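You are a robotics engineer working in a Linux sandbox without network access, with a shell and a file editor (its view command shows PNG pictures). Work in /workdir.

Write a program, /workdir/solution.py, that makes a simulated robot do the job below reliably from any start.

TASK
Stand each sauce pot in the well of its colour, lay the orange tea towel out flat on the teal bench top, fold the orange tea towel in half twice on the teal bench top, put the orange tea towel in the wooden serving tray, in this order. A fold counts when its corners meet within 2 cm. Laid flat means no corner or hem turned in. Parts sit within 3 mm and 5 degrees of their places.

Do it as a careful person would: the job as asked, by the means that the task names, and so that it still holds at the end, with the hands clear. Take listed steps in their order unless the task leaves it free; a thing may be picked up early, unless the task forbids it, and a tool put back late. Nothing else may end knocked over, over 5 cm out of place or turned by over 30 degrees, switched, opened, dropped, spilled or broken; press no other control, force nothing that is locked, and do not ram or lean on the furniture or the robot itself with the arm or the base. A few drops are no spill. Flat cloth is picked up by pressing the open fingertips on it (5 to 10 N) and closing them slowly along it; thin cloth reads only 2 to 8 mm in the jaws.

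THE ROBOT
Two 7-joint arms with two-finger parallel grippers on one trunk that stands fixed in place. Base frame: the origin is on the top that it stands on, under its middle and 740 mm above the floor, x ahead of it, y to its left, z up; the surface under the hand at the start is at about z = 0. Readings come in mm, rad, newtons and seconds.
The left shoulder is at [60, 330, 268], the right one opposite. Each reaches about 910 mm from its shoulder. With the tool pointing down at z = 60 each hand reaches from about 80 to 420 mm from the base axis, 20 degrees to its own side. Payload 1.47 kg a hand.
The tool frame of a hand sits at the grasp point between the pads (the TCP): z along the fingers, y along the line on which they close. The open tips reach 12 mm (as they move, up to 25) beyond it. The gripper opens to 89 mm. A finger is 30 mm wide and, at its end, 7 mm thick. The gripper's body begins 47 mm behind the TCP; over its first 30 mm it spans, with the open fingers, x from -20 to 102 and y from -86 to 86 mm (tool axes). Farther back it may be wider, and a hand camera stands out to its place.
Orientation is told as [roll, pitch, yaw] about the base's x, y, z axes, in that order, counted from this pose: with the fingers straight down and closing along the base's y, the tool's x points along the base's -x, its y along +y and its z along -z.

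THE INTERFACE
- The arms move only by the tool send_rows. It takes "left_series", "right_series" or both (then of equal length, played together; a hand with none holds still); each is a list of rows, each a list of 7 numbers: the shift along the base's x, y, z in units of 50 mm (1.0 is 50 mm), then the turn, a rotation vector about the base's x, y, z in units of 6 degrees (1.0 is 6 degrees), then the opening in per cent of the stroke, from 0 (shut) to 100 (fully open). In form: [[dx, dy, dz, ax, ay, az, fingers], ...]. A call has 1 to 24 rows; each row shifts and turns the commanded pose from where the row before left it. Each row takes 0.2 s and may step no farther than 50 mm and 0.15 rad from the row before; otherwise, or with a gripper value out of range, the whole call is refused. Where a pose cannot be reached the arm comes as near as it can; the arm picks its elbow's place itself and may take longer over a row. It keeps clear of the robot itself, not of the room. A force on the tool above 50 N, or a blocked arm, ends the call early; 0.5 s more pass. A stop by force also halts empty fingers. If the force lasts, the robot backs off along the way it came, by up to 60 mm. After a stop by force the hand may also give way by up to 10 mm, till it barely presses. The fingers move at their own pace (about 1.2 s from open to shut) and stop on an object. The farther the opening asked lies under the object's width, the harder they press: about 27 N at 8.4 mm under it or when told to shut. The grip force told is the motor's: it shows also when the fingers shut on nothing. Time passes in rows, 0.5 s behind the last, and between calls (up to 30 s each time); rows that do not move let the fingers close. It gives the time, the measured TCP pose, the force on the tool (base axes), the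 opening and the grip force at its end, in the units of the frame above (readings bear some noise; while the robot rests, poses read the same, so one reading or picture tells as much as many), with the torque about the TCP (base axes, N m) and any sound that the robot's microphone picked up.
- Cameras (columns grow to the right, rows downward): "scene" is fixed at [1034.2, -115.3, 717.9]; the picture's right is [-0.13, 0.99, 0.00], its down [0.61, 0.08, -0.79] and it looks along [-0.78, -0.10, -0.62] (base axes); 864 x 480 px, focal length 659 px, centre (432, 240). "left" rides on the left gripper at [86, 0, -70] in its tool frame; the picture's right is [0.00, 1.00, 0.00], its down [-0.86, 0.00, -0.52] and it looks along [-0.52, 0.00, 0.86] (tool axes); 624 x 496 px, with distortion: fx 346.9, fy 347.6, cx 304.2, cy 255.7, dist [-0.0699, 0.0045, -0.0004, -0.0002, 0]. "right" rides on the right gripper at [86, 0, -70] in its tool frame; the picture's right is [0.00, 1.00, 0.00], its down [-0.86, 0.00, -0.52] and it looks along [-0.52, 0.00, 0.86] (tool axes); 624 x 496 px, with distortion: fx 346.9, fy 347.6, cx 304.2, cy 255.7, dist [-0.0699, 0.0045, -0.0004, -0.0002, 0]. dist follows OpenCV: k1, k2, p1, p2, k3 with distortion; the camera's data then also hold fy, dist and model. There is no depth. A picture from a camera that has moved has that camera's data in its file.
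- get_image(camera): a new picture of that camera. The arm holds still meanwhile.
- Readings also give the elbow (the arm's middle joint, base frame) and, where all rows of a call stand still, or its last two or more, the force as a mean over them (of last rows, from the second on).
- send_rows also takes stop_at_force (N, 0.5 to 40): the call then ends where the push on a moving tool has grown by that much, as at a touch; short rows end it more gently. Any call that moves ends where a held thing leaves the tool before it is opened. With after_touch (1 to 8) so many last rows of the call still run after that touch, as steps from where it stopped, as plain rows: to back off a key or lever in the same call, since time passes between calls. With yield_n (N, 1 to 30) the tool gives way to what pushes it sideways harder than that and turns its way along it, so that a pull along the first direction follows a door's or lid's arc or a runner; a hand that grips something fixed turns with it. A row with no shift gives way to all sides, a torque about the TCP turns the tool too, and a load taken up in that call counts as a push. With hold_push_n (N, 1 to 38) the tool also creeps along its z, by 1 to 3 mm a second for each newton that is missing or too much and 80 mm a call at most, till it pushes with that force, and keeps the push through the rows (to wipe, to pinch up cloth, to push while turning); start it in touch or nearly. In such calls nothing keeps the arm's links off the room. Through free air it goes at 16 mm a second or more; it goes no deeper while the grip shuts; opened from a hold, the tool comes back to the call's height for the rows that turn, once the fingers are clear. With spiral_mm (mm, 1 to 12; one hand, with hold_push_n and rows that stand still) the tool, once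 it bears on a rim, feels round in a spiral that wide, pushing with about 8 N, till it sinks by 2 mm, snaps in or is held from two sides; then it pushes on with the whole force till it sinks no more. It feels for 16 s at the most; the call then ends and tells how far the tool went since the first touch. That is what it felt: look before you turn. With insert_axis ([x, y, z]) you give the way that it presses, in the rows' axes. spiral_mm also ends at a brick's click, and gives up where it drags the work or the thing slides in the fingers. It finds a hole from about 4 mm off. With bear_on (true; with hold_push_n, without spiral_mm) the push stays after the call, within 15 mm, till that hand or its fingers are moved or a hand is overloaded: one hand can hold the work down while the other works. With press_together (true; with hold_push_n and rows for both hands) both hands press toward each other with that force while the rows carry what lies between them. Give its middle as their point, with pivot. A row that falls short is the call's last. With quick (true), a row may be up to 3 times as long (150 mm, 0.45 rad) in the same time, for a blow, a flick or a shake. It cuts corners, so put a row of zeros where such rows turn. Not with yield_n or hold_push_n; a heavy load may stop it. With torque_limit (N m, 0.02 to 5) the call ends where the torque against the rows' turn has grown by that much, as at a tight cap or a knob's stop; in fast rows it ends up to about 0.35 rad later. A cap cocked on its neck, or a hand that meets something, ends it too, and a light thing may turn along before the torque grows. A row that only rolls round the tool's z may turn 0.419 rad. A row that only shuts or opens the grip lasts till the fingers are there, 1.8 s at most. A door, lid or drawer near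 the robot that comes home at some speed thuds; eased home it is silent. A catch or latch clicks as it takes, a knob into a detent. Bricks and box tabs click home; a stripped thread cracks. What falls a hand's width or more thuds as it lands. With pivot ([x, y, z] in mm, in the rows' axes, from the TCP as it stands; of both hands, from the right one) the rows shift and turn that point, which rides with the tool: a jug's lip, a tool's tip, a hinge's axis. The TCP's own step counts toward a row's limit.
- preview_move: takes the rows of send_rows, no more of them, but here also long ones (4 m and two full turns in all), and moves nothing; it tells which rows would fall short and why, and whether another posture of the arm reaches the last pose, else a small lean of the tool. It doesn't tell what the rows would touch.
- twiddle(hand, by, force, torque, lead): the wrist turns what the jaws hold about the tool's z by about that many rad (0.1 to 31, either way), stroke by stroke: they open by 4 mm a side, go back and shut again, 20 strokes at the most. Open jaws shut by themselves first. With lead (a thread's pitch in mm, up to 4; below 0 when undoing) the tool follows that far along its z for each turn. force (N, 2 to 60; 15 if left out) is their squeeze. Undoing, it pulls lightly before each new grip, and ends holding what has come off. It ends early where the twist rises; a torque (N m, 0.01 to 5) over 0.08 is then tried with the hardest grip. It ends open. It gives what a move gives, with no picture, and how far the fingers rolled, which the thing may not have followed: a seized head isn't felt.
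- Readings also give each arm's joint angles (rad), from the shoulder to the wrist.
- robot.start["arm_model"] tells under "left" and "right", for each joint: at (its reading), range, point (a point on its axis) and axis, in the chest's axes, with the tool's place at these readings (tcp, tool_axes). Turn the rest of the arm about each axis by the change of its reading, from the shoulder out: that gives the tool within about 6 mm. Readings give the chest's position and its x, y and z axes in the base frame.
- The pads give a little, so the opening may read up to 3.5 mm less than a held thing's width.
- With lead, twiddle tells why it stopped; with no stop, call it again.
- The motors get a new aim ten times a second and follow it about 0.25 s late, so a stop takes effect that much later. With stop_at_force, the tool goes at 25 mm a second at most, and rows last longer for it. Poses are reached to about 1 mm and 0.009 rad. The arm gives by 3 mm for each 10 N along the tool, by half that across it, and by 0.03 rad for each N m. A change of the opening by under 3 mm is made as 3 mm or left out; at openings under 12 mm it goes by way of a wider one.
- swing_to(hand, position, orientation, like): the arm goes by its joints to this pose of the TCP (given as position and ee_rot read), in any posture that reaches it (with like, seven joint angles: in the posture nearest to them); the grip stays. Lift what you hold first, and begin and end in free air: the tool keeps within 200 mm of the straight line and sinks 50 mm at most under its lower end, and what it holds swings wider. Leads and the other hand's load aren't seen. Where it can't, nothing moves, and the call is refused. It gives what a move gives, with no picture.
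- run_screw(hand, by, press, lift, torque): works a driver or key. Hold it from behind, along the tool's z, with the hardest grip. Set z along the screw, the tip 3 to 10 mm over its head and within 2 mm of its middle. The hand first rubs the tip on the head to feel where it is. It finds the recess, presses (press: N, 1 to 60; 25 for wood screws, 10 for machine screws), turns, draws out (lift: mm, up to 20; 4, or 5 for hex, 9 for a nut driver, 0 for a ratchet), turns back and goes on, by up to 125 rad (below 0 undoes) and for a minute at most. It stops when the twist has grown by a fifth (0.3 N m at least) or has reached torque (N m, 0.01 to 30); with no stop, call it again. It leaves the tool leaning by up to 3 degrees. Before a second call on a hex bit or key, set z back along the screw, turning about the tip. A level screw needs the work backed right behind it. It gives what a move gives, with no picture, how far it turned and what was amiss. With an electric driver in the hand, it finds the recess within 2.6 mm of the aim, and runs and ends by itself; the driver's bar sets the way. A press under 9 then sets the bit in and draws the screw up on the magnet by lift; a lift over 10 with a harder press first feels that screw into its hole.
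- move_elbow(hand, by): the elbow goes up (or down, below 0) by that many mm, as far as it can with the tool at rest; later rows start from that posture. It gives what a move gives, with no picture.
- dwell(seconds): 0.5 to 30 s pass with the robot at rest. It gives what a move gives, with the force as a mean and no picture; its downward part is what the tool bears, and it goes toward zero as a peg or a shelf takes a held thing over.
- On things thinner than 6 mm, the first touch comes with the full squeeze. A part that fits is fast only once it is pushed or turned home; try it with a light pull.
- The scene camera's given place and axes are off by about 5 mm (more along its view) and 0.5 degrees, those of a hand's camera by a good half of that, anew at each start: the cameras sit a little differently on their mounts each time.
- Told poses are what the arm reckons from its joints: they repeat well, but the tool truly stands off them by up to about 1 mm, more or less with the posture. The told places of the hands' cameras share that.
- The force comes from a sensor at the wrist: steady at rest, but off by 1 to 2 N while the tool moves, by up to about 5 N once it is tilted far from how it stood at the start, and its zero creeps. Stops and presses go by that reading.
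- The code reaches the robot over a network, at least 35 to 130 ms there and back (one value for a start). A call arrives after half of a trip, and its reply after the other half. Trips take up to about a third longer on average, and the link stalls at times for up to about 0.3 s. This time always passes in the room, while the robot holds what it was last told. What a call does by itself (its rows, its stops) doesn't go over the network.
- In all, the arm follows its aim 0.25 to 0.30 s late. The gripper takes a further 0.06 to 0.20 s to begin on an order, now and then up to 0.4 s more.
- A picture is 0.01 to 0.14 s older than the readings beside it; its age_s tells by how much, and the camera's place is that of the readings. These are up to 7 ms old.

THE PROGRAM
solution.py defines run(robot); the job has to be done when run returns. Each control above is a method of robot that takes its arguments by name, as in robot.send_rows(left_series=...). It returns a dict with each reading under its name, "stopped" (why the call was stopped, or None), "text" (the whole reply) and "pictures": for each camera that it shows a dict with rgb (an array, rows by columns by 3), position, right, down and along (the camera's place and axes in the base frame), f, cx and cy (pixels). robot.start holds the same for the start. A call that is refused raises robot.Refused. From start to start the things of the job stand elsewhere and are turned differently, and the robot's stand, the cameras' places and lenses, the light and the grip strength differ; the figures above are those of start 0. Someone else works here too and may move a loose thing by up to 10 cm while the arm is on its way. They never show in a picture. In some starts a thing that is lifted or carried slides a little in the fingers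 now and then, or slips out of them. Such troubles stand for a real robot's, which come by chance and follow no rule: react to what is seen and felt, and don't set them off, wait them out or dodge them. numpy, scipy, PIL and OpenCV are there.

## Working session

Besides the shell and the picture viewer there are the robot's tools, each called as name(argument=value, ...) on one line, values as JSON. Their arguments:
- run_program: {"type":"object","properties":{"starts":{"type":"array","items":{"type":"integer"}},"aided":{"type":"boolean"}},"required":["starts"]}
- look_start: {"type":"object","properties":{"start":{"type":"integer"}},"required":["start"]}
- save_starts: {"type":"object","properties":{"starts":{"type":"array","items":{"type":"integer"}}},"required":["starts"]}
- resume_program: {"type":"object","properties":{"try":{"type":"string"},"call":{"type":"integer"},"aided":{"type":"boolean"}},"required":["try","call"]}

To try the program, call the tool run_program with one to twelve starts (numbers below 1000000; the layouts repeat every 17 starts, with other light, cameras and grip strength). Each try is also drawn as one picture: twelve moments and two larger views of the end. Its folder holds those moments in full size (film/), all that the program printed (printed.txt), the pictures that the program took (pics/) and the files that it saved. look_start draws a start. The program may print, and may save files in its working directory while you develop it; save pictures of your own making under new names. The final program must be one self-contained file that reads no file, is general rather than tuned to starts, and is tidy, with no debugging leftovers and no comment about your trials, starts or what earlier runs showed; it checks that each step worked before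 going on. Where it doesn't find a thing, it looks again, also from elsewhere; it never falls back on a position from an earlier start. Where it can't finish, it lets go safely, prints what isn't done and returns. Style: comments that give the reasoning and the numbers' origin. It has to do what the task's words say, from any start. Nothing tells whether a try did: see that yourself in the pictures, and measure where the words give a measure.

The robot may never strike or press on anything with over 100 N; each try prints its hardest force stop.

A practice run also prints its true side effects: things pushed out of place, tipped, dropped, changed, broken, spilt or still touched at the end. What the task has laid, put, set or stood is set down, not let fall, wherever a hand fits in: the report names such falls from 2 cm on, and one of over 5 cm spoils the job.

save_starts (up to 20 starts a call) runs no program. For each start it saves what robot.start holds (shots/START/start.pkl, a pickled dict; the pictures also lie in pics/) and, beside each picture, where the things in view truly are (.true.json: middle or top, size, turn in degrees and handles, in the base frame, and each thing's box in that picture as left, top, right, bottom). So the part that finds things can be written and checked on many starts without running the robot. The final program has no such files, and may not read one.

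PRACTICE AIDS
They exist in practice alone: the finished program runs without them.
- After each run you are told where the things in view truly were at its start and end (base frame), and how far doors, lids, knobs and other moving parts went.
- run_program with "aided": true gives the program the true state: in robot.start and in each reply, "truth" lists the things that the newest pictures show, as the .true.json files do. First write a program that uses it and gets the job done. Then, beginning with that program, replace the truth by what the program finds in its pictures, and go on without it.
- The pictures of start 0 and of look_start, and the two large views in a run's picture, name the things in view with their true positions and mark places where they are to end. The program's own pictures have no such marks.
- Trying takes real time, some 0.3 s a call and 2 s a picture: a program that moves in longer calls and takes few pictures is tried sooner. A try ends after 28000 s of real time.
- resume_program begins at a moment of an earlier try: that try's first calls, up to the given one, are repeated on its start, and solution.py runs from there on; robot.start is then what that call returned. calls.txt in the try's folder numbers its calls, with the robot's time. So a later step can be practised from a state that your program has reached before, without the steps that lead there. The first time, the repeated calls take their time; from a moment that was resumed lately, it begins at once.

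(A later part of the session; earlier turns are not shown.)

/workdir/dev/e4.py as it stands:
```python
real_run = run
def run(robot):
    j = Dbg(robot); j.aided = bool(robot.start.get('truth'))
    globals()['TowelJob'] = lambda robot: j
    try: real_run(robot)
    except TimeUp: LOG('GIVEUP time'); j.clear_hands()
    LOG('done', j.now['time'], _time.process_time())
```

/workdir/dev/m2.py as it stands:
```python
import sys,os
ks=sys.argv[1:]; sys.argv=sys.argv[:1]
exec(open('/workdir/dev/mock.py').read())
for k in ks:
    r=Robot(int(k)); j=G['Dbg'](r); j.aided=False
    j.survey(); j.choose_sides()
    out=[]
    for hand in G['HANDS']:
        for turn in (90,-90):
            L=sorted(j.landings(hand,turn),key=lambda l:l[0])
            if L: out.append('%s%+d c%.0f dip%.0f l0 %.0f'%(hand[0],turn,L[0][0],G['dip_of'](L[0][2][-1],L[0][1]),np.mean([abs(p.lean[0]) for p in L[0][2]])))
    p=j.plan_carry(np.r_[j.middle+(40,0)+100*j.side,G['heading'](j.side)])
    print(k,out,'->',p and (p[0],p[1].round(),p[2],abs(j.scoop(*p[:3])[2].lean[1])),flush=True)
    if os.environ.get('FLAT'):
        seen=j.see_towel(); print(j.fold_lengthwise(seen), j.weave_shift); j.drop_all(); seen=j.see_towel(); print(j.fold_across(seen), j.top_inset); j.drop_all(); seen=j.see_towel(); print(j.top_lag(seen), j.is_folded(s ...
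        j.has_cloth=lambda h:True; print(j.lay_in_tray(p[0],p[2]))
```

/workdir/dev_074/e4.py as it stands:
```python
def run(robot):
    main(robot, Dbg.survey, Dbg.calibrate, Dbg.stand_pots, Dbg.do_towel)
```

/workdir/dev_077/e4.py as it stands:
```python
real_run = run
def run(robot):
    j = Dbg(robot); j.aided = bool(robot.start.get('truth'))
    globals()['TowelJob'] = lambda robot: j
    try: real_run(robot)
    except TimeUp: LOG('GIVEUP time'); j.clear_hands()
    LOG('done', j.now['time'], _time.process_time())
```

```bash
cd /workdir/dev; cat ed84.py | head -150; cat b.sh; cat final.py
```

```text
from ed1 import *
P='p4_towel.py'
sub(P,"The near hem then lies well for a lay inward.\n","The near hem lies well, to drag it back in by.\n")
sub(P,'''        if seen.share < 0.72 or lacking[1] > 70 or lacking[2:].max() > 45 or stalled:
''','''        unseen = 20.0 * (overhang(seen) > 0)   # allowed on top, where a hem hangs over the bench's edge
        if seen.share < 0.72 - unseen / 400 or lacking[1] > 70 + unseen or lacking[2:].max() > 45 or stalled:
''')
sub(P,'''        if self.lays[-1:] == [1] and -1 in hems:
            way, lay = -1, self.lay_inward
        elif self.tidy(seen) or not lacking.any():
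            return
''','''        if self.tidy(seen) or not lacking.any():
            return
        if self.lays[-1:] == [1] and -1 in hems and overhang(seen):
            way, lay = -1, self.lay_inward
''')
sub(P,'''        upper one, which lifts off freely. A hem that has just led a lay counts for less."""
        options = []
''','''        upper one, which lifts off freely. A hem that has just led a lay counts for less. Only a
        towel that is mostly open is better laid outward, since another might slide off the bench."""
        options, outward = [], 2 if seen.share > 0.7 else -3
''')
sub(P,"dist(*spots) / 20 - 3 * way - 5","dist(*spots) / 20 + outward * way - 5")
sub(P,'''        # Two layers that are neatly doubled read 4 to 5 mm, a bunch over 10. That is put back.
        if not 1.2 < self.opening(hand) < 7.5:
''','''        # Two layers that are neatly doubled read 4 to 7 mm; less if one has slipped, and a bunch
        # over 10. That is put back.
        if not 3.8 < self.opening(hand) < 7.5:
''')
sub(P,"            if self.opening(hand) > 3.6:\n","            if 3.6 < self.opening(hand) < 9.0:\n")
sub(P,'''        in over the bench. Four layers read 4 to 5 mm. But so may two that are doubled over, so
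        a look must also show that nothing is left hanging over the edge."""''','''        in over the bench. Four layers read 4 to 5 mm, crumpled ones twice that. But two that are
        doubled over read alike, so a look must also show that nothing is left hanging over the edge."""''')
between(P,"        _, way, poses = min([*self.landings","        DEBUG_LOOK(self)\n        if over:",'''        over = False
        self.load[hand] = np.array(list(itertools.product((-70, 0, 70), (0,), (60, 130, HANG + 20))), float)
        for _, way, poses in sorted([*self.landings(hand, turn, short)] or self.landings(hand, turn), key=lambda landing: landing[0]):
            LOG("  landing", way, [(p.p, self.twist(hand, p), p.lean) for p in poses[::5]], yaw)
            if self.travel(hand, poses[0], 25.0):
                over, self.open_end = self.has_cloth(hand), way
                break
        self.load[hand] = np.zeros((0, 3))
''')
sub(P,"        worst = max(worst, 0.0 if hanging else np.linalg.norm(lag.clip(0)))\n","""        # A lag across the towel reads too large, as the lower layers' edges bulge.
        worst = max(worst, 0.0 if hanging else np.linalg.norm(lag.clip(0) * (1.0, 0.6)))
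""")
sub(P,'''        # The top corner lies up to 15 mm above the lowest, which leaves 13 of the 20 mm. Stripes fit
        # a neat top layer by 0.85, and one that has a buckle in it by 0.75.
        return worst < 13 and face > 0.78''','''        # The top corner lies some 10 mm above the lowest, and carrying sets it back by 5 more: that
        # leaves 12 of the 20 mm. Stripes fit a neat top layer by 0.85, one with a buckle by 0.75.
        return worst < 12 and face > 0.78''')
sub(P,"TIME_LIMIT, REFOLD_TIME = 1700.0, 430.0","TIME_LIMIT, REFOLD_TIME = 1800.0, 400.0")
sub(P,'''            history.append(self.stage)
''','''            if [self.stage] != history[-1:]:
                print("%.0f s: the towel is %s." % (self.now["time"], (("not yet flat",) + AIMS)[self.stage]))
            history.append(self.stage)
''')
sub(P,'''        _, way, hand, take, poses = min(plans, key=lambda plan: plan[0])''','''        _, way, hand, take, poses = min(plans, key=lambda plan: plan[0])''')
sub(P,"        for cost, hand, edge, turn in sorted(plans, key=lambda p: p[0]):","        for _, hand, edge, turn in sorted(plans, key=lambda p: p[0]):")
sub(P,'LOG("CARRY", start, cost,','LOG("CARRY", start, _,')
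cd /workdir; cat dev/p0_core.py dev/p1_see.py dev/p1t_see.py dev/p2_room.py dev/p3_pots.py dev/p4_towel.py dev/dbg.py "$@" > solution.py; python3 -c "import ast;ast.parse(open(\"solution.py\").read())"; date
import re,ast,collections
src=open('/workdir/dev/head.txt').read()+''.join(open('/workdir/dev/'+f).read() for f in 'p0_core.py p1_see.py p1t_see.py p2_room.py p3_pots.py p4_towel.py'.split())
drop=re.compile(r'\s*(LOG\(|DEBUG_[A-Z]+\(|trace = \[\]|trace\.append|if lay == self\.turn_over: LOG)')
out=''.join(l for l in src.splitlines(True) if not drop.match(l))
tree=ast.parse(out); open('/workdir/solution.py','w').write(out)
assert not re.search(r'LOG|DEBUG|TRUE|_tb|truth',out)
# unused locals and functions, undefined names
import builtins,symtable
for f in ast.walk(tree):
    if isinstance(f,ast.FunctionDef):
        st=collections.Counter(n.id for n in ast.walk(f) if isinstance(n,ast.Name) and isinstance(n.ctx,ast.Store))
        ld={n.id for n in ast.walk(f) if isinstance(n,ast.Name) and isinstance(n.ctx,ast.Load)}
        u=[k for k in list(st)+[a.arg for a in f.args.args] if k not in ld and k not in('_','self','cls')]
        if u: print('unused in',f.name,u)
        if len(re.findall(r'\b%s\b'%f.name,out))<2 and f.name not in('run','__init__'): print('unused def',f.name)
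T=symtable.symtable(out,'s','exec'); G={s.get_name() for s in T.get_symbols() if s.is_assigned() or s.is_imported() or s.is_namespace()}
def walk(t):
    for s in t.get_symbols():
        if s.is_global() and s.is_referenced() and s.get_name() not in G and not hasattr(builtins,s.get_name()): print('UNDEFINED',t.get_name(),s.get_name())
    for c in t.get_children(): walk(c)
walk(T)
for g in G:
    if len(re.findall(r'\b%s\b'%g,out))<2 and g!='run': print('unused global',g)
for a in set(re.findall(r'self\.(\w+)',out)):
    if len(re.findall(r'\.%s\b'%a,out))<2 and not re.search(r'def %s\b'%a,out): print('attr once',a)
print(len(out.splitlines()),'lines; longest',max(map(len,out.splitlines())))
```

```bash
cd /workdir; cp solution.py /tmp/final_tidy.py; sh dev/b.sh dev/e4.py; nproc; (OMP_NUM_THREADS=1 M=b FLAT=1 timeout 50 python3 dev/m2.py 0 > /tmp/m_a.txt 2>&1 &) ; (OMP_NUM_THREADS=1 M=b FLAT=1 timeout 50 python3 dev/m2.py 3 > /tmp/m_b.txt 2>&1 &) ; (OMP_NUM_THREADS=1 M=b timeout 50 python3 dev/m2.py 5 > /tmp/m_c.txt 2>&1 &); sleep 8; cp /tmp/final_tidy.py /workdir/solution.py; sed -n 2356,2841p solution.py | head -c 29000
```

```text
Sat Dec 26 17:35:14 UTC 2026
2
TIME_LIMIT, REFOLD_TIME = 1800.0, 400.0


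class TowelJob(Flatten):
    """Folds the flat towel and puts it in the tray."""

    def __init__(self, robot):
        super().__init__(robot)
        self.open_end = AHEAD      # the direction from the second crease to the hems
        self.length = LONG / 2     # and how far apart they are
        self.winding = 1.0         # 1 if the long hems lie to the left of that direction, else -1
        self.weave_shift = np.zeros(2)   # from the flat towel's middle to that of its stripes
        self.top_inset = 0.0       # how much farther in they therefore begin at the end that lies on top
        self.stage = 0             # how many of the AIMS have been seen to be reached

    def late(self):
        return self.now["time"] > TIME_LIMIT - REFOLD_TIME

    def open_corner(self, seen):
        """The folded towel's corner where the cloth's four corners lie, and the directions
        of its long and its short side from there."""
        out = seen.axis(self.open_end)
        axes = np.array([out, self.winding * left_of(out)])
        return seen.box[0] + seen.box[2] @ axes / 2, -axes

    def top_lag(self, seen):
        """How far the top layer's corner stays behind that one along these sides, told by
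        its stripes, and how well they fit."""
        corner, axes = self.open_corner(seen)
        fit, top, _ = seen.weave(corner + (10, 5) @ axes, *axes, range(-6, 7, 3), 16, ((13, 100), (9, 50)))
        return axes @ (top - corner) - (self.top_inset, 0.0), fit

    def is_folded(self, seen, times, in_tray=False):
        """Whether the outline is that of the towel folded so many times. Where two corners miss
        each other by 20 mm, a side grows by half of that, or an end by all of it."""
        if times == 0:
            # Cloth that shows in its full size is on the bench; a margin to the edge is worth one try.
            return not flaws(seen).any() and (not overhang(seen) or bool(self.tidied))
        size, hanging = np.array([LONG / times, SHORT / 2]), times == 2 and not in_tray and overhang(seen) > 0
        # Against wood, the pale stripes on the creases do not show; nor do hems past the bench's edge.
        hidden = np.array((22.0, 10.0) if in_tray else (OVERHANG + 15, 0.0) if hanging else (0.0, 0.0))
        worst = max(*(size - hidden - seen.spans.min(axis=1)), *seen.cuts)
        if np.any(seen.spans.max(axis=1) > size + (14, 12)) or worst > 20:
            return False
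        if times == 1:
            return True
        (lag, fit), face = self.top_lag(seen), seen.face()
        # A lag across the towel reads too large, as the lower layers' edges bulge.
        worst = max(worst, 0.0 if hanging else np.linalg.norm(lag.clip(0) * (1.0, 0.6)))
        # The looks after sliding and carrying are less clear, and allow more; so does the last fold.
        if self.stage == 3 or self.late():
            return worst < 20 and (face > 0.77 or face > 0.7 and fit > 0.7)
        # The top corner lies some 10 mm above the lowest, and carrying sets it back by 5 more: that
        # leaves 12 of the 20 mm. Stripes fit a neat top layer by 0.85, one with a buckle by 0.75.
        return worst < 12 and face > 0.78

    def strip_paths(self, place, half):
        """Ways for the two hands, `half` either side of their middle, to lay the hanging towel as a strip
        round that place, the best first. It hangs 135 mm. Lowered past the bench's edge and drawn
        back over it, no corner can land tucked under."""
        crease = place[0] - 67
        shapes = [[(self.front + out, 185), (self.front + out, 85), (self.front - 60, 70), (crease, 7)] for out in (50, 32)]
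        for shape in shapes + [[(crease + 170, 185), (crease + 150, 125), (crease, 7)]]:
            swept = Grid((crease, place[1] - LONG / 2), (shape[0][0], place[1] + LONG / 2 + 1), 20.0).xy.reshape(-1, 2)
            paths = {h: [(at((x, place[1]) + sign * half * self.side, z), self.yaw) for x, z in shape]
                     for h, sign in ((self.aid, -1), (self.lead, 1))}
            if self.room_at(at(swept, 5)) > 15 and all(self.tips_at(h, *point) for h in paths for point in paths[h]):
                yield paths

    def strip_place(self):
        """Where the strip is easiest to lay and to fold again, also if it lands 15 mm off."""
        def cost(place):
            paths = next(self.strip_paths(place, LONG / 2 - 18), None)
            if paths is None or depth_in(self.bench, rectangle(place, 0, np.array([SHORT / 2, LONG]))).min() < 20:
                return np.inf
            ends = [(place + off - LONG / 2 * self.side, place + off + LONG / 2 * self.side) for off in (0, -15 * (AHEAD + self.side))]
            folds = [min((plan[0] for plan in self.fold_plans(*pair)), default=100) for pair in ends]
            leans = [np.linalg.norm(self.tips_at(h, *path[-1]).lean) for h, path in paths.items()]
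            return sum(folds) + sum(leans) / 5 + dist(place, self.middle) / 30 + 8 * (len(paths[self.lead]) < 4)

        places = self.middle + Grid((-20, -60), (81, 61), 20.0).xy[:, ::2].reshape(-1, 2)
        best = min(places, key=cost)
        return best

    def fold_lengthwise(self, seen):
        """Pinched at both ends of its middle line and lifted, the two halves hang side by
        side, and they stay so when the towel is laid down with a drag."""
        middle, _, size = seen.box
        along, poses, place = seen.axis(self.side), {}, self.strip_place()
        self.weave_shift = np.mean([origin for _, origin, _ in seen.weaves(((13, 100), (9, 90)))], axis=0) - middle
        for hand, sign in ((self.aid, -1), (self.lead, 1)):
            rim = seen.points[(seen.points - middle) @ along * sign > size[0] / 2 - 60]
            across = (rim - middle) @ left_of(along)
            spot = middle + sign * (size[0] / 2 - 18) * along + (across.min() + across.max()) / 2 * left_of(along)
            poses[hand] = self.pinch_pose(hand, spot, heading(-along))
        if not (self.pinch(poses, seen) and self.lift(HANDS, 185.0, 25.0)):
            return False
        self.last_seen = place
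        for paths in self.strip_paths(place, dist(*(self.tips(h)[:2] for h in HANDS)) / 2):
            poses = self.tip_poses(paths)
            if poses and self.reaches(poses):
                if not (self.haul({h: path[:1] for h, path in paths.items()}, 25.0)
                        and self.haul({h: path[1:] for h, path in paths.items()}, 18.0)):
                    return False
                self.release(HANDS, -45 * AHEAD, 32.0)
                return True
        return False

    def edge_pose(self, hand, edge, inward, turn, drop=TWO_LAYERS, gap=EDGE_GAP):
        """The hand astride the middle of an end, its outer finger beside the cloth and
        lower than the inner one by the cloth's thickness."""
        spot = edge + (gap / 2 - BESIDE) * inward
        pose = self.pinch_pose(hand, spot, heading(inward) + turn, gap)
        return pose and dipped(pose, at(spot, 8 + drop), gap, -inward, edge_dip(gap, drop))

    def pinch_edge(self, hand, inward, drop=TWO_LAYERS):
        """The hand slides as it closes, so that the inner finger pins both layers while the
        outer one sweeps them up. The lower layer slips away unless both fingers press hard,
        and they share the push only within half a millimetre of roll. So the hand closes in
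        steps, and each time the torque tells how to roll for a little more on the inner one."""
        here, gap, wide = self.pose(hand), self.gap[hand], self.gap[hand]
        self.send({hand: [row(here, here, gap)] * 2})
        free = self.wrench(hand)

        def stance():
            return dipped(here, at((wide - gap) / 2 * inward, 0), gap, -inward, edge_dip(gap, drop))

        last = stance()
        stopped = self.send({hand: [row(last, last, gap)] * 7}, hold_push_n=EDGE_PUSH)
        for attempt in range(20):
            force, torque = self.wrench(hand) - free
            moment = 1000 * torque[:2] @ left_of(inward) + tip_length(gap) * force[:2] @ inward
            excess = np.clip(moment / max(force[2], 3.0) / (gap / 2 + 3.5), -1.3, 1.3) + 0.15
            if stopped or gap < 16:
                break
            drop = max(0.0, drop - 0.35 * excess)
            gap -= 5.0 * (gap < wide or abs(excess) < 0.4 or attempt > 6)
            self.gap[hand], rows, last = gap, [row(last, stance(), gap)], stance()
            stopped = self.send({hand: rows + [row(last, last, gap)] * 3}, hold_push_n=EDGE_PUSH)
        return self.close_on([hand], -inward, [(-gap / 2, 0.0, edge_dip(gap, drop), 3)], push=EDGE_PUSH)

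    def fold_plans(self, edge, far):
        """The ways to take the strip's end from `edge` over to `far` on a flat arc: the cost, the
        hand, its pose at the start and its way points. The held part stands up in the fingers,
        so they stop that much short, and 6 mm more for the cloth that the crease takes."""
        way, held = unit(far - edge), EDGE_GAP - BESIDE
        start, end = edge + held * way, far - (held + 6) * way
        radius = dist(start, end) / 2
        arc = [at(start + radius * (1 - x) * way, 10 + 0.75 * radius * z) for x, z in direction(np.arange(20.0, 181.0, 20.0))]
        for hand, turn in itertools.product(HANDS, (90, -90)):
            take = self.edge_pose(hand, edge, way, turn)
            poses = [take and self.tips_at(hand, p, take.yaw, drift=10.0) for p in arc + [at(far + 15 * way, 10)]]
            if all(p and self.clearance(p, 44.0) > 8 for p in poses):
                strain = np.mean([np.linalg.norm(p.lean) + abs(self.twist(hand, p)) / 20 for p in poses])
                yield strain + np.linalg.norm(take.lean), hand, take, poses[:-1]

    def end_now(self, hand, end, way):
        """Where the strip's other end lies after the grip, which draws it back by up to 15 mm."""
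        view, grid = self.look(hand), Grid((-35, -40), (15, 40), 1.0).xy
        teal = view.sample(view.mask["teal"], at(end + grid @ [way, left_of(way)], 2.0))
        clear = (teal[:3].max(axis=0) < 0.5) & (teal[-5:].min(axis=0) > 0.5)
        return end + (15 - np.median(teal[:, clear].sum(axis=0)) if clear.sum() > 20 else -6) * way

    def fold_across(self, seen):
        """Takes one end of the strip over to the other, and strokes it out there: in the middle,
        and near the corners. A grip takes both layers alike only where the lower one sticks out,
        and the first fold tends to leave it so at the aid's end."""
        plans = [(cost + 25 * (way @ self.side < 0), way, *plan) for way in (seen.axis(self.side), seen.axis(-self.side))
                 for cost, *plan in self.fold_plans(seen.end(-way), seen.end(way))]
        if not plans:
            return False
        _, way, hand, take, poses = min(plans, key=lambda plan: plan[0])
        edge, far, held = seen.end(-way), seen.end(way), EDGE_GAP - BESIDE
        self.stand_off(other(hand))
        if not (self.come_down({hand: take}, EDGE_GAP, seen) and self.pinch_edge(hand, way)) or self.move({hand: poses[:3]}, 25.0):
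            return False
        # Two layers that are neatly doubled read 4 to 7 mm; less if one has slipped, and a bunch
        # over 10. That is put back.
        if not 3.8 < self.opening(hand) < 7.5:
            self.move({hand: poses[1::-1] + [take.to(at(edge + held * way, 9 + tip_length(0.0)))]}, 25.0)
            self.release([hand], -60 * way)
            return False
        if self.move({hand: poses[3:6]}, 25.0):
            return False
        shift = self.end_now(hand, far, way) - far
        if self.move({hand: [pose.moved(at(shift, 0)) for pose in poses[6:]]}, 25.0):
            return False
        far, self.winding, self.top_inset = far + shift, np.sign(left_of(way) @ AHEAD), self.weave_shift @ way
        self.last_seen, self.open_end, self.length = far - LONG / 4 * way, way, LONG / 2
        self.release([hand])
        for back, aside, drop in STROKES:
            self.unroll({hand: far - back * way + aside * self.winding * left_of(way)}, way, take.yaw, drop)
        return True

    def packet(self, seen):
        """The folded towel's middle and the heading of its open end, as one vector."""
        out = self.open_end = seen.axis(self.open_end)
        if depth_in(self.bench, seen.end(out)) > 15:   # else its hems may be out of sight
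            self.length = dist(seen.end(out), seen.end(-out))
        return np.r_[seen.end(-out) + self.length / 2 * out, heading(out)]

    def landings(self, hand, turn, short=0.0):
        """The ways in which this hand can lay the towel in the tray when it hangs that much short,
        each with a cost. A hand that leans along the hems lets the towel hang askew, so that counts
        threefold. One that leans back over the towel bends its hems least, and so shifts no layer."""
        stations = [(run - short * (run > 0), z - short * (z > 100)) for run, z in LANDING]
        for end, flip in itertools.product((0, 180), (0, 180)):
            way = direction(self.tray.yaw + end)
            places = [at(self.tray.middle + run * way, FLOOR_Z + z) for run, z in stations]
            poses = [self.tips_at(hand, place, heading(way) + turn + flip, drift=10.0) for place in places]
            if not all(poses):
                continue
            cost = np.mean([3 * abs(p.lean[0]) + max(0.0, -dip_of(p, way)) + abs(self.twist(hand, p)) / 30 for p in poses])
            for dip in range(40, -21, -10):
                last = dipped(poses[-1], places[-1] - 4 * UP, 0.0, way, dip)
                if self.in_reach(hand, last) and self.room_in_tray(last, 8.0) > 5:
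                    yield cost + flip + 0.8 * (40 - dip), way, poses[:-1] + [last]
                    break

    def slide_track(self, start, goal):
        """Places of the folded towel from start to goal, 10 mm or 4 degrees apart, that keep it
        off the tray and on the bench; else None. It goes over the edge square and last of all."""
        def margins(place):
            frame = rectangle(place[:2], place[2], np.array([LONG, SHORT]) / 2)
            rim = np.concatenate(np.linspace(frame, np.roll(frame, 1, axis=0), 6))
            return self.room_at(at(rim, 5)), depth_in(self.bench, rim).min()

        near = goal - (OVERHANG + 15, 0, 0)
        vias = [[np.r_[(start + near)[:2] / 2 + bulge * AHEAD, part * start[2]], near]
                for bulge in (0, 35, -35, 70) for part in (0.5, 1.0, 0.0)]
        need = np.minimum((10, -OVERHANG - 15), np.array(margins(start)) - 2)
        for via in [[]] if np.all(np.abs(goal - start) < (90, 30, 15)) else vias:
            track = [start]
            for place in via + [goal]:
                count = int(max(dist(place[:2], track[-1][:2]) / 10, abs(place[2] - track[-1][2]) / 4)) + 1
                track += list(np.linspace(track[-1], place, count + 1)[1:])
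            if all(np.all(margins(place) > need) for place in track):
                return track
        return None

    def scoop_pose(self, hand, edge, turn, out, z, gap=STROKE, upper=0.0):
        """The hand leaning back over the bench's front edge as far as the arm reaches, since a
        flat pad lifts hems where a steep one crumples them. The tip of its lower pad is `out` mm
        beyond the point `edge` and at the height z, or higher to keep the other at `upper`."""
        for lean in range(48, 21, -2):
            cos, sin = direction(lean)
            place = at(edge + (out - gap / 2 * cos) * AHEAD, max(z, upper - gap * sin) - 7 * sin)
            pose = dipped(Pose(np.zeros(3), turn), place, gap, AHEAD, lean)
            if self.in_reach(hand, pose, 634.0):
                return pose if self.clearance(pose, gap) > 8 else None
        return None

    def scoop(self, hand, edge, turn):
        """Way points that take the lower finger down past the overhanging hems, which droop by
        15 mm, well under them and up. The upper finger just clears the towel meanwhile."""
        stations = ((OVERHANG + 16, 40, 0), (OVERHANG + 16, -42, 24), (9, -42, 12), (9, -8, 0), (5, 5, 0))
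        return [self.scoop_pose(hand, edge, turn, out, z, upper=upper) for out, z, upper in stations]

    def plan_carry(self, start):
        """The easiest way into the tray: the hand, the point on the bench's front edge where it
        takes the towel, its turn there, and the towel's track to that point."""
        plans = []
        for hand, turn in itertools.product(HANDS, (90, -90)):
            landing = min((cost for cost, _, _ in self.landings(hand, turn)), default=None)
            for y in start[1] + np.arange(-600.0, 601.0, 20.0) if landing is not None else ():
                edge = np.array([self.front, y])
                way = self.scoop(hand, edge, turn)
                if all(way) and depth_in(self.bench, edge - 100 * AHEAD) > 85:
                    lacking = max(0.0, FLAT_SCOOP - abs(way[2].lean[1]))
                    plans.append((landing + lacking ** 2 / 2 + abs(y - start[1]) / 10 + abs(self.twist(hand, way[2])) / 30, hand, edge, turn))
        for _, hand, edge, turn in sorted(plans, key=lambda p: p[0]):
            track = self.slide_track(start, np.r_[edge + (OVERHANG - self.length / 2) * AHEAD, 0.0])
            if track:
                return hand, edge, turn, track
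        return None

    def slide(self, seen, track):
        """Two fingertips that press with 6 N take all four layers along the track. The hand
        that gets farthest does it."""
        plans = []
        for hand, turn, lean in itertools.product(HANDS, (90, -90), (0, -10, 10, -20, 20)):
            poses = []
            for x, y, angle in track:
                pose = Pose(np.zeros(3), angle + turn, (lean, 0))
                pose = pose.to(at((x, y) + 10 * direction(angle), 16) - tip_length(SLIDE_GAP) * pose.axes[:, 2])
                if not (self.tips_allowed(hand, pose.p) and self.clearance(pose, SLIDE_GAP) > 8
                        and all(self.in_reach(hand, pose.moved(z * UP)) for z in (-10, 65))):
                    break
                poses.append(pose)
            if len(poses) > 1:
                ease = len(poses) - abs(lean) / 10 - max(abs(self.twist(hand, p)) for p in poses) / 100
                plans.append((ease, hand, poses))
        if not plans:
            return False
        _, hand, poses = max(plans, key=lambda p: p[0])
        self.park(other(hand))
        self.gap[hand] = SLIDE_GAP
        if self.travel(hand, poses[0].moved(65 * UP)):
            self.prepare(hand, poses)
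        if self.come_down({hand: poses[0]}, SLIDE_GAP, seen) and self.rub([hand], 6.0, AHEAD):
            self.send({hand: [row(a, b, SLIDE_GAP) for a, b in zip(poses, poses[1:])]}, hold_push_n=6.0)
            self.last_seen, self.open_end = track[len(poses) - 1][:2], direction(track[len(poses) - 1][2])
        self.release([hand])
        return True

    def take_hems(self, hand, edge, turn, seen):
        """Takes all four overhanging hems by their faces, which shifts no layer, and draws them
        in over the bench. Four layers read 4 to 5 mm, crumpled ones twice that. But two that are
        doubled over read alike, so a look must also show that nothing is left hanging over the edge."""
        way, self.gap[hand] = self.scoop(hand, edge, turn), STROKE
        gaps = np.linspace(STROKE, 0.0, 12)
        poses = [self.scoop_pose(hand, edge, turn, 5, 5, gap) for gap in gaps]
        if not (all(poses) and self.travel(hand, way[0]) and seen.still_fits(self.look(hand))):
            return False

        def work_jaws(order):   # the lower finger stays where it is
            self.gap[hand] = gaps[order][-1]
            self.send({hand: [row(a, b, gap) for a, b, gap in zip(poses[order], poses[order][1:], gaps[order][1:])]})

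        self.move({hand: way[1]}, 20.0)
        if not self.move({hand: way[2]}, 6.0, stop_at_force=12.0):
            self.move({hand: way[3:]}, 8.0)
            work_jaws(slice(None))
            if 3.6 < self.opening(hand) < 9.0:
                self.move({hand: poses[-1].moved(at(-45 * AHEAD, 60))}, 20.0)
                view = self.look(hand)
                beyond = Grid(edge + (4, -50), edge + (14, 50), 2.0).xy
                if view.sample(view.mask["orange"], at(beyond, -4.0)).mean() < 0.2:
                    return True
                self.move({hand: poses[-1]}, 20.0)
            work_jaws(slice(None, None, -1))
        self.move({hand: way[1::-1]}, 12.0)
        return False

    def lay_in_tray(self, hand, turn):
        """Peels the towel off the bench, sets its crease down at one end of the tray and its hems
        at the other. Tells whether it got there."""
        edge, yaw = self.tips(hand)[:2], self.pose(hand).yaw
        short = max(0.0, FLAT_SCOOP - abs(self.pose(hand).lean[1]))   # a steep pad takes up a millimetre a degree
        if not self.haul({hand: [(at(edge - back * AHEAD, z), yaw) for back, z in ((35, 130), (70, HANG + 45))]}, 25.0):
            return False
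        over = False
        self.load[hand] = np.array(list(itertools.product((-70, 0, 70), (0,), (60, 130, HANG + 20))), float)
        for _, way, poses in sorted([*self.landings(hand, turn, short)] or self.landings(hand, turn), key=lambda landing: landing[0]):
            if self.travel(hand, poses[0], 25.0):
                over, self.open_end = self.has_cloth(hand), way
                break
        self.load[hand] = np.zeros((0, 3))
        if over:
            self.prepare(hand, poses[1:])
        if not over or self.move({hand: poses[1:]}, 14.0):
            return False
        # The upper finger opens, and the lower one is drawn out from under the hems.
        across, along = poses[-1].axes[:, 1:].T
        opened, self.gap[hand] = poses[-1].moved(-np.sign(across[:2] @ way) * 12 * across), 24.0
        self.move({hand: opened}, 3.0)
        self.move({hand: opened.moved(-35 * along)}, 8.0)
        self.release([hand])
        return True

    def put_in_tray(self, seen):
        """Folded, the towel cannot be pinched up: only its upper layers would come. So it is slid
        till its hems hang over the bench's edge, and taken there."""
        self.stand_pots()   # they are looked at once more, and show where the tray is now
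        self.heap = []
        for _ in range(7):
            plan = self.plan_carry(self.packet(seen))
            if plan is None:
                return False
            hand, edge, turn, track = plan
            if np.any(np.abs(track[-1] - track[0]) > (3.5, 1, 5)):
                if not self.slide(seen, track):
                    return False
            elif self.take_hems(hand, edge, turn, seen):
                return self.lay_in_tray(hand, turn)
            self.park(other(hand))
            seen = self.see_from(hand, self.last_seen, 300.0, turn, 8.0) or self.see_towel(330.0, 8.0)
            self.front = seen.bench_edge(self.front)
            if not self.is_folded(seen, 2):
                return False
        return False

    def see_tray(self):
        """The towel's outline in the tray, or None if it is not there."""
        hand = self.nearer_hand(self.tray.middle)
        view = self.look_at(hand, at(self.tray.middle, FLOOR_Z), 340.0)
        seen = view and Outline(view, self.tray.box, None, FLOOR_Z + 8)
        return seen if seen and seen.found and seen.share > 0.04 else None

    def take_from_tray(self, seen):
        """Lifts a towel that did not land well back onto the bench: by its top layer, near the
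        corner, so that it unfolds."""
        corner, axes = self.open_corner(seen)
        spot = min(seen.cells, key=lambda p: dist(p, corner + 50 * axes.sum(axis=0)) + dist(p, self.tray.middle) / 3)
        for hand, twist in itertools.product((self.lead, self.aid), (0, 45, -45, 90, -90)):
            low = self.either_way(hand, spot, self.bearing(hand, spot) + 180 + twist, floor=FLOOR_Z + 6)
            if low is None:
                continue
            self.gap[hand] = PINCH_GAP
            self.park(other(hand))
            if not self.travel(hand, low.moved(90 * UP)):
                continue
            self.move({hand: low}, 6.0, stop_at_force=6.0)
            if self.close_on([hand]):
                self.last_seen = self.middle - 60 * self.side
                for z in (520.0, 470.0, 420.0):
                    goal = self.tips_at(hand, at(self.last_seen, z), self.bearing(hand, self.last_seen) + 180)
                    if goal and self.lift([hand], z) and self.travel(hand, goal):
                        self.go(self.shifted([hand], (80 * self.side, 200), (140 * self.side, 40)), 30.0)
                        break
            return

    def do_towel(self):
        """Each round does a step and then looks whether the towel is as that step should leave
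        it, or else as it was before. If it is neither, or a step cannot be done from where
        the towel lies, the work begins again with laying it flat."""
        steps = [Step(self.flatten, None, 480.0, 2.0), Step(self.fold_lengthwise, 0, 480.0, 2.0),
                 Step(self.fold_across, 1, 460.0, 5.0), Step(self.put_in_tray, 2, 330.0, 8.0)]
        # Where an earlier go has left no towel on the bench, the tray is looked into first.
        wanted, history = len(steps), []
        if self.heap or self.lead is None:
            self.choose_sides()
            self.stage = min(self.stage, len(steps) - 1)
            wanted = max(self.stage, 1)
        while self.now["time"] < TIME_LIMIT or wanted >= len(steps):
            if wanted >= len(steps):
                seen = self.see_tray()
                if seen and self.is_folded(seen, 2, in_tray=True):
                    self.stage = len(steps)
                    return
                if seen and self.late():
                    self.stage = 2
                    break
                if seen:
                    self.take_from_tray(seen)
                    self.drop_all()
                self.stage, wanted = 0, 1
            seen = self.see_towel(*steps[wanted][2:])
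            self.stage = next((n for n in (wanted, self.stage) if n and self.is_folded(seen, steps[n].folds)), 0)
            if [self.stage] != history[-1:]:
                print("%.0f s: the towel is %s." % (self.now["time"], (("not yet flat",) + AIMS)[self.stage]))
            history.append(self.stage)
            if self.stage and history[-4:] == [self.stage] * 4:
                self.stage, wanted = 0, 1
                self.start_afresh(seen)
            else:
                wanted = self.stage + (steps[self.stage].do(seen) or self.stage == 0)
            self.drop_all()
        raise GiveUp("the towel did not come out right")

    def do_all(self):
        self.survey()
        if not self.well_colours:
            self.calibrate()
        self.stand_pots()
        self.do_towel()
        self.stand_pots()   # a last look: the towel was carried past them

    def to_do(self):
        pots = ["the %s pot in its well" % c for c in COLOURS if not (self.well_colours and self.stands(c))]
        return pots + ["the towel " + aim for aim in AIMS[self.stage:]] or ["clearing the hands"]

    def clear_hands(self):
        for hand in filter(self.has_pot, HANDS):
            self.put_aside(hand)
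        if self.lead:
            self.drop_all()
        for hand in HANDS:
            self.park(hand)


def run(robot):
    """Up to three goes, each from a new look round, and each ending with the hands clear."""
    job = TowelJob(robot)
    for _ in range(3):
        trouble = None
        for step in (job.do_all, job.clear_hands):
            try:
                step()
            except Exception as error:   # a refusal or a picture that makes no sense must not end the run
                trouble = trouble or error
        if trouble is None:
            return
        if job.now["time"] > TIME_LIMIT:
            break
    print("Not done:", ", ".join(job.to_do()) + ".", "Last trouble:", trouble)
```

```bash
sleep 35; cd /workdir; tail -n 6 /tmp/m_a.txt /tmp/m_b.txt /tmp/m_c.txt | cut -c1-220; grep -c Traceback /tmp/m_?.txt; cmp solution.py /tmp/final_tidy.py; tail -n 110 solution.py
```

```text
==> /tmp/m_a.txt <==
0 ['l+90 c1 dip40 l0 0', 'l-90 c0 dip40 l0 0', 'r+90 c3 dip40 l0 0', 'r-90 c3 dip40 l0 0'] -> ('right', array([ 539., -499.]), 90, np.float64(48.0))

==> /tmp/m_b.txt <==
3 ['l+90 c23 dip40 l0 7', 'l-90 c21 dip40 l0 6'] -> ('left', array([539.,  46.]), 90, np.float64(42.0))

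==> /tmp/m_c.txt <==
5 ['l+90 c27 dip40 l0 9', 'l-90 c11 dip40 l0 3', 'r+90 c20 dip40 l0 6', 'r-90 c19 dip40 l0 6'] -> ('right', array([ 491., -281.]), -90, np.float64(48.0))
/tmp/m_a.txt:0
/tmp/m_b.txt:0
/tmp/m_c.txt:0
            seen = self.see_from(hand, self.last_seen, 300.0, turn, 8.0) or self.see_towel(330.0, 8.0)
            self.front = seen.bench_edge(self.front)
            if not self.is_folded(seen, 2):
                return False
        return False

    def see_tray(self):
        """The towel's outline in the tray, or None if it is not there."""
        hand = self.nearer_hand(self.tray.middle)
        view = self.look_at(hand, at(self.tray.middle, FLOOR_Z), 340.0)
        seen = view and Outline(view, self.tray.box, None, FLOOR_Z + 8)
        return seen if seen and seen.found and seen.share > 0.04 else None

    def take_from_tray(self, seen):
        """Lifts a towel that did not land well back onto the bench: by its top layer, near the
        corner, so that it unfolds."""
        corner, axes = self.open_corner(seen)
        spot = min(seen.cells, key=lambda p: dist(p, corner + 50 * axes.sum(axis=0)) + dist(p, self.tray.middle) / 3)
        for hand, twist in itertools.product((self.lead, self.aid), (0, 45, -45, 90, -90)):
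            low = self.either_way(hand, spot, self.bearing(hand, spot) + 180 + twist, floor=FLOOR_Z + 6)
            if low is None:
                continue
            self.gap[hand] = PINCH_GAP
            self.park(other(hand))
            if not self.travel(hand, low.moved(90 * UP)):
                continue
            self.move({hand: low}, 6.0, stop_at_force=6.0)
            if self.close_on([hand]):
                self.last_seen = self.middle - 60 * self.side
                for z in (520.0, 470.0, 420.0):
                    goal = self.tips_at(hand, at(self.last_seen, z), self.bearing(hand, self.last_seen) + 180)
                    if goal and self.lift([hand], z) and self.travel(hand, goal):
                        self.go(self.shifted([hand], (80 * self.side, 200), (140 * self.side, 40)), 30.0)
                        break
            return

    def do_towel(self):
        """Each round does a step and then looks whether the towel is as that step should leave
        it, or else as it was before. If it is neither, or a step cannot be done from where
        the towel lies, the work begins again with laying it flat."""
        steps = [Step(self.flatten, None, 480.0, 2.0), Step(self.fold_lengthwise, 0, 480.0, 2.0),
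                 Step(self.fold_across, 1, 460.0, 5.0), Step(self.put_in_tray, 2, 330.0, 8.0)]
        # Where an earlier go has left no towel on the bench, the tray is looked into first.
        wanted, history = len(steps), []
        if self.heap or self.lead is None:
            self.choose_sides()
            self.stage = min(self.stage, len(steps) - 1)
            wanted = max(self.stage, 1)
        while self.now["time"] < TIME_LIMIT or wanted >= len(steps):
            if wanted >= len(steps):
                seen = self.see_tray()
                if seen and self.is_folded(seen, 2, in_tray=True):
                    self.stage = len(steps)
                    return
                if seen and self.late():
                    self.stage = 2
                    break
                if seen:
                    self.take_from_tray(seen)
                    self.drop_all()
                self.stage, wanted = 0, 1
            seen = self.see_towel(*steps[wanted][2:])
            self.stage = next((n for n in (wanted, self.stage) if n and self.is_folded(seen, steps[n].folds)), 0)
            if [self.stage] != history[-1:]:
                print("%.0f s: the towel is %s." % (self.now["time"], (("not yet flat",) + AIMS)[self.stage]))
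            history.append(self.stage)
            if self.stage and history[-4:] == [self.stage] * 4:
                self.stage, wanted = 0, 1
                self.start_afresh(seen)
            else:
                wanted = self.stage + (steps[self.stage].do(seen) or self.stage == 0)
            self.drop_all()
        raise GiveUp("the towel did not come out right")

    def do_all(self):
        self.survey()
        if not self.well_colours:
            self.calibrate()
        self.stand_pots()
        self.do_towel()
        self.stand_pots()   # a last look: the towel was carried past them

    def to_do(self):
        pots = ["the %s pot in its well" % c for c in COLOURS if not (self.well_colours and self.stands(c))]
        return pots + ["the towel " + aim for aim in AIMS[self.stage:]] or ["clearing the hands"]

    def clear_hands(self):
        for hand in filter(self.has_pot, HANDS):
            self.put_aside(hand)
        if self.lead:
            self.drop_all()
        for hand in HANDS:
            self.park(hand)


def run(robot):
    """Up to three goes, each from a new look round, and each ending with the hands clear."""
    job = TowelJob(robot)
    for _ in range(3):
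        trouble = None
        for step in (job.do_all, job.clear_hands):
            try:
                step()
            except Exception as error:   # a refusal or a picture that makes no sense must not end the run
                trouble = trouble or error
        if trouble is None:
            return
        if job.now["time"] > TIME_LIMIT:
            break
    print("Not done:", ", ".join(job.to_do()) + ".", "Last trouble:", trouble)
```

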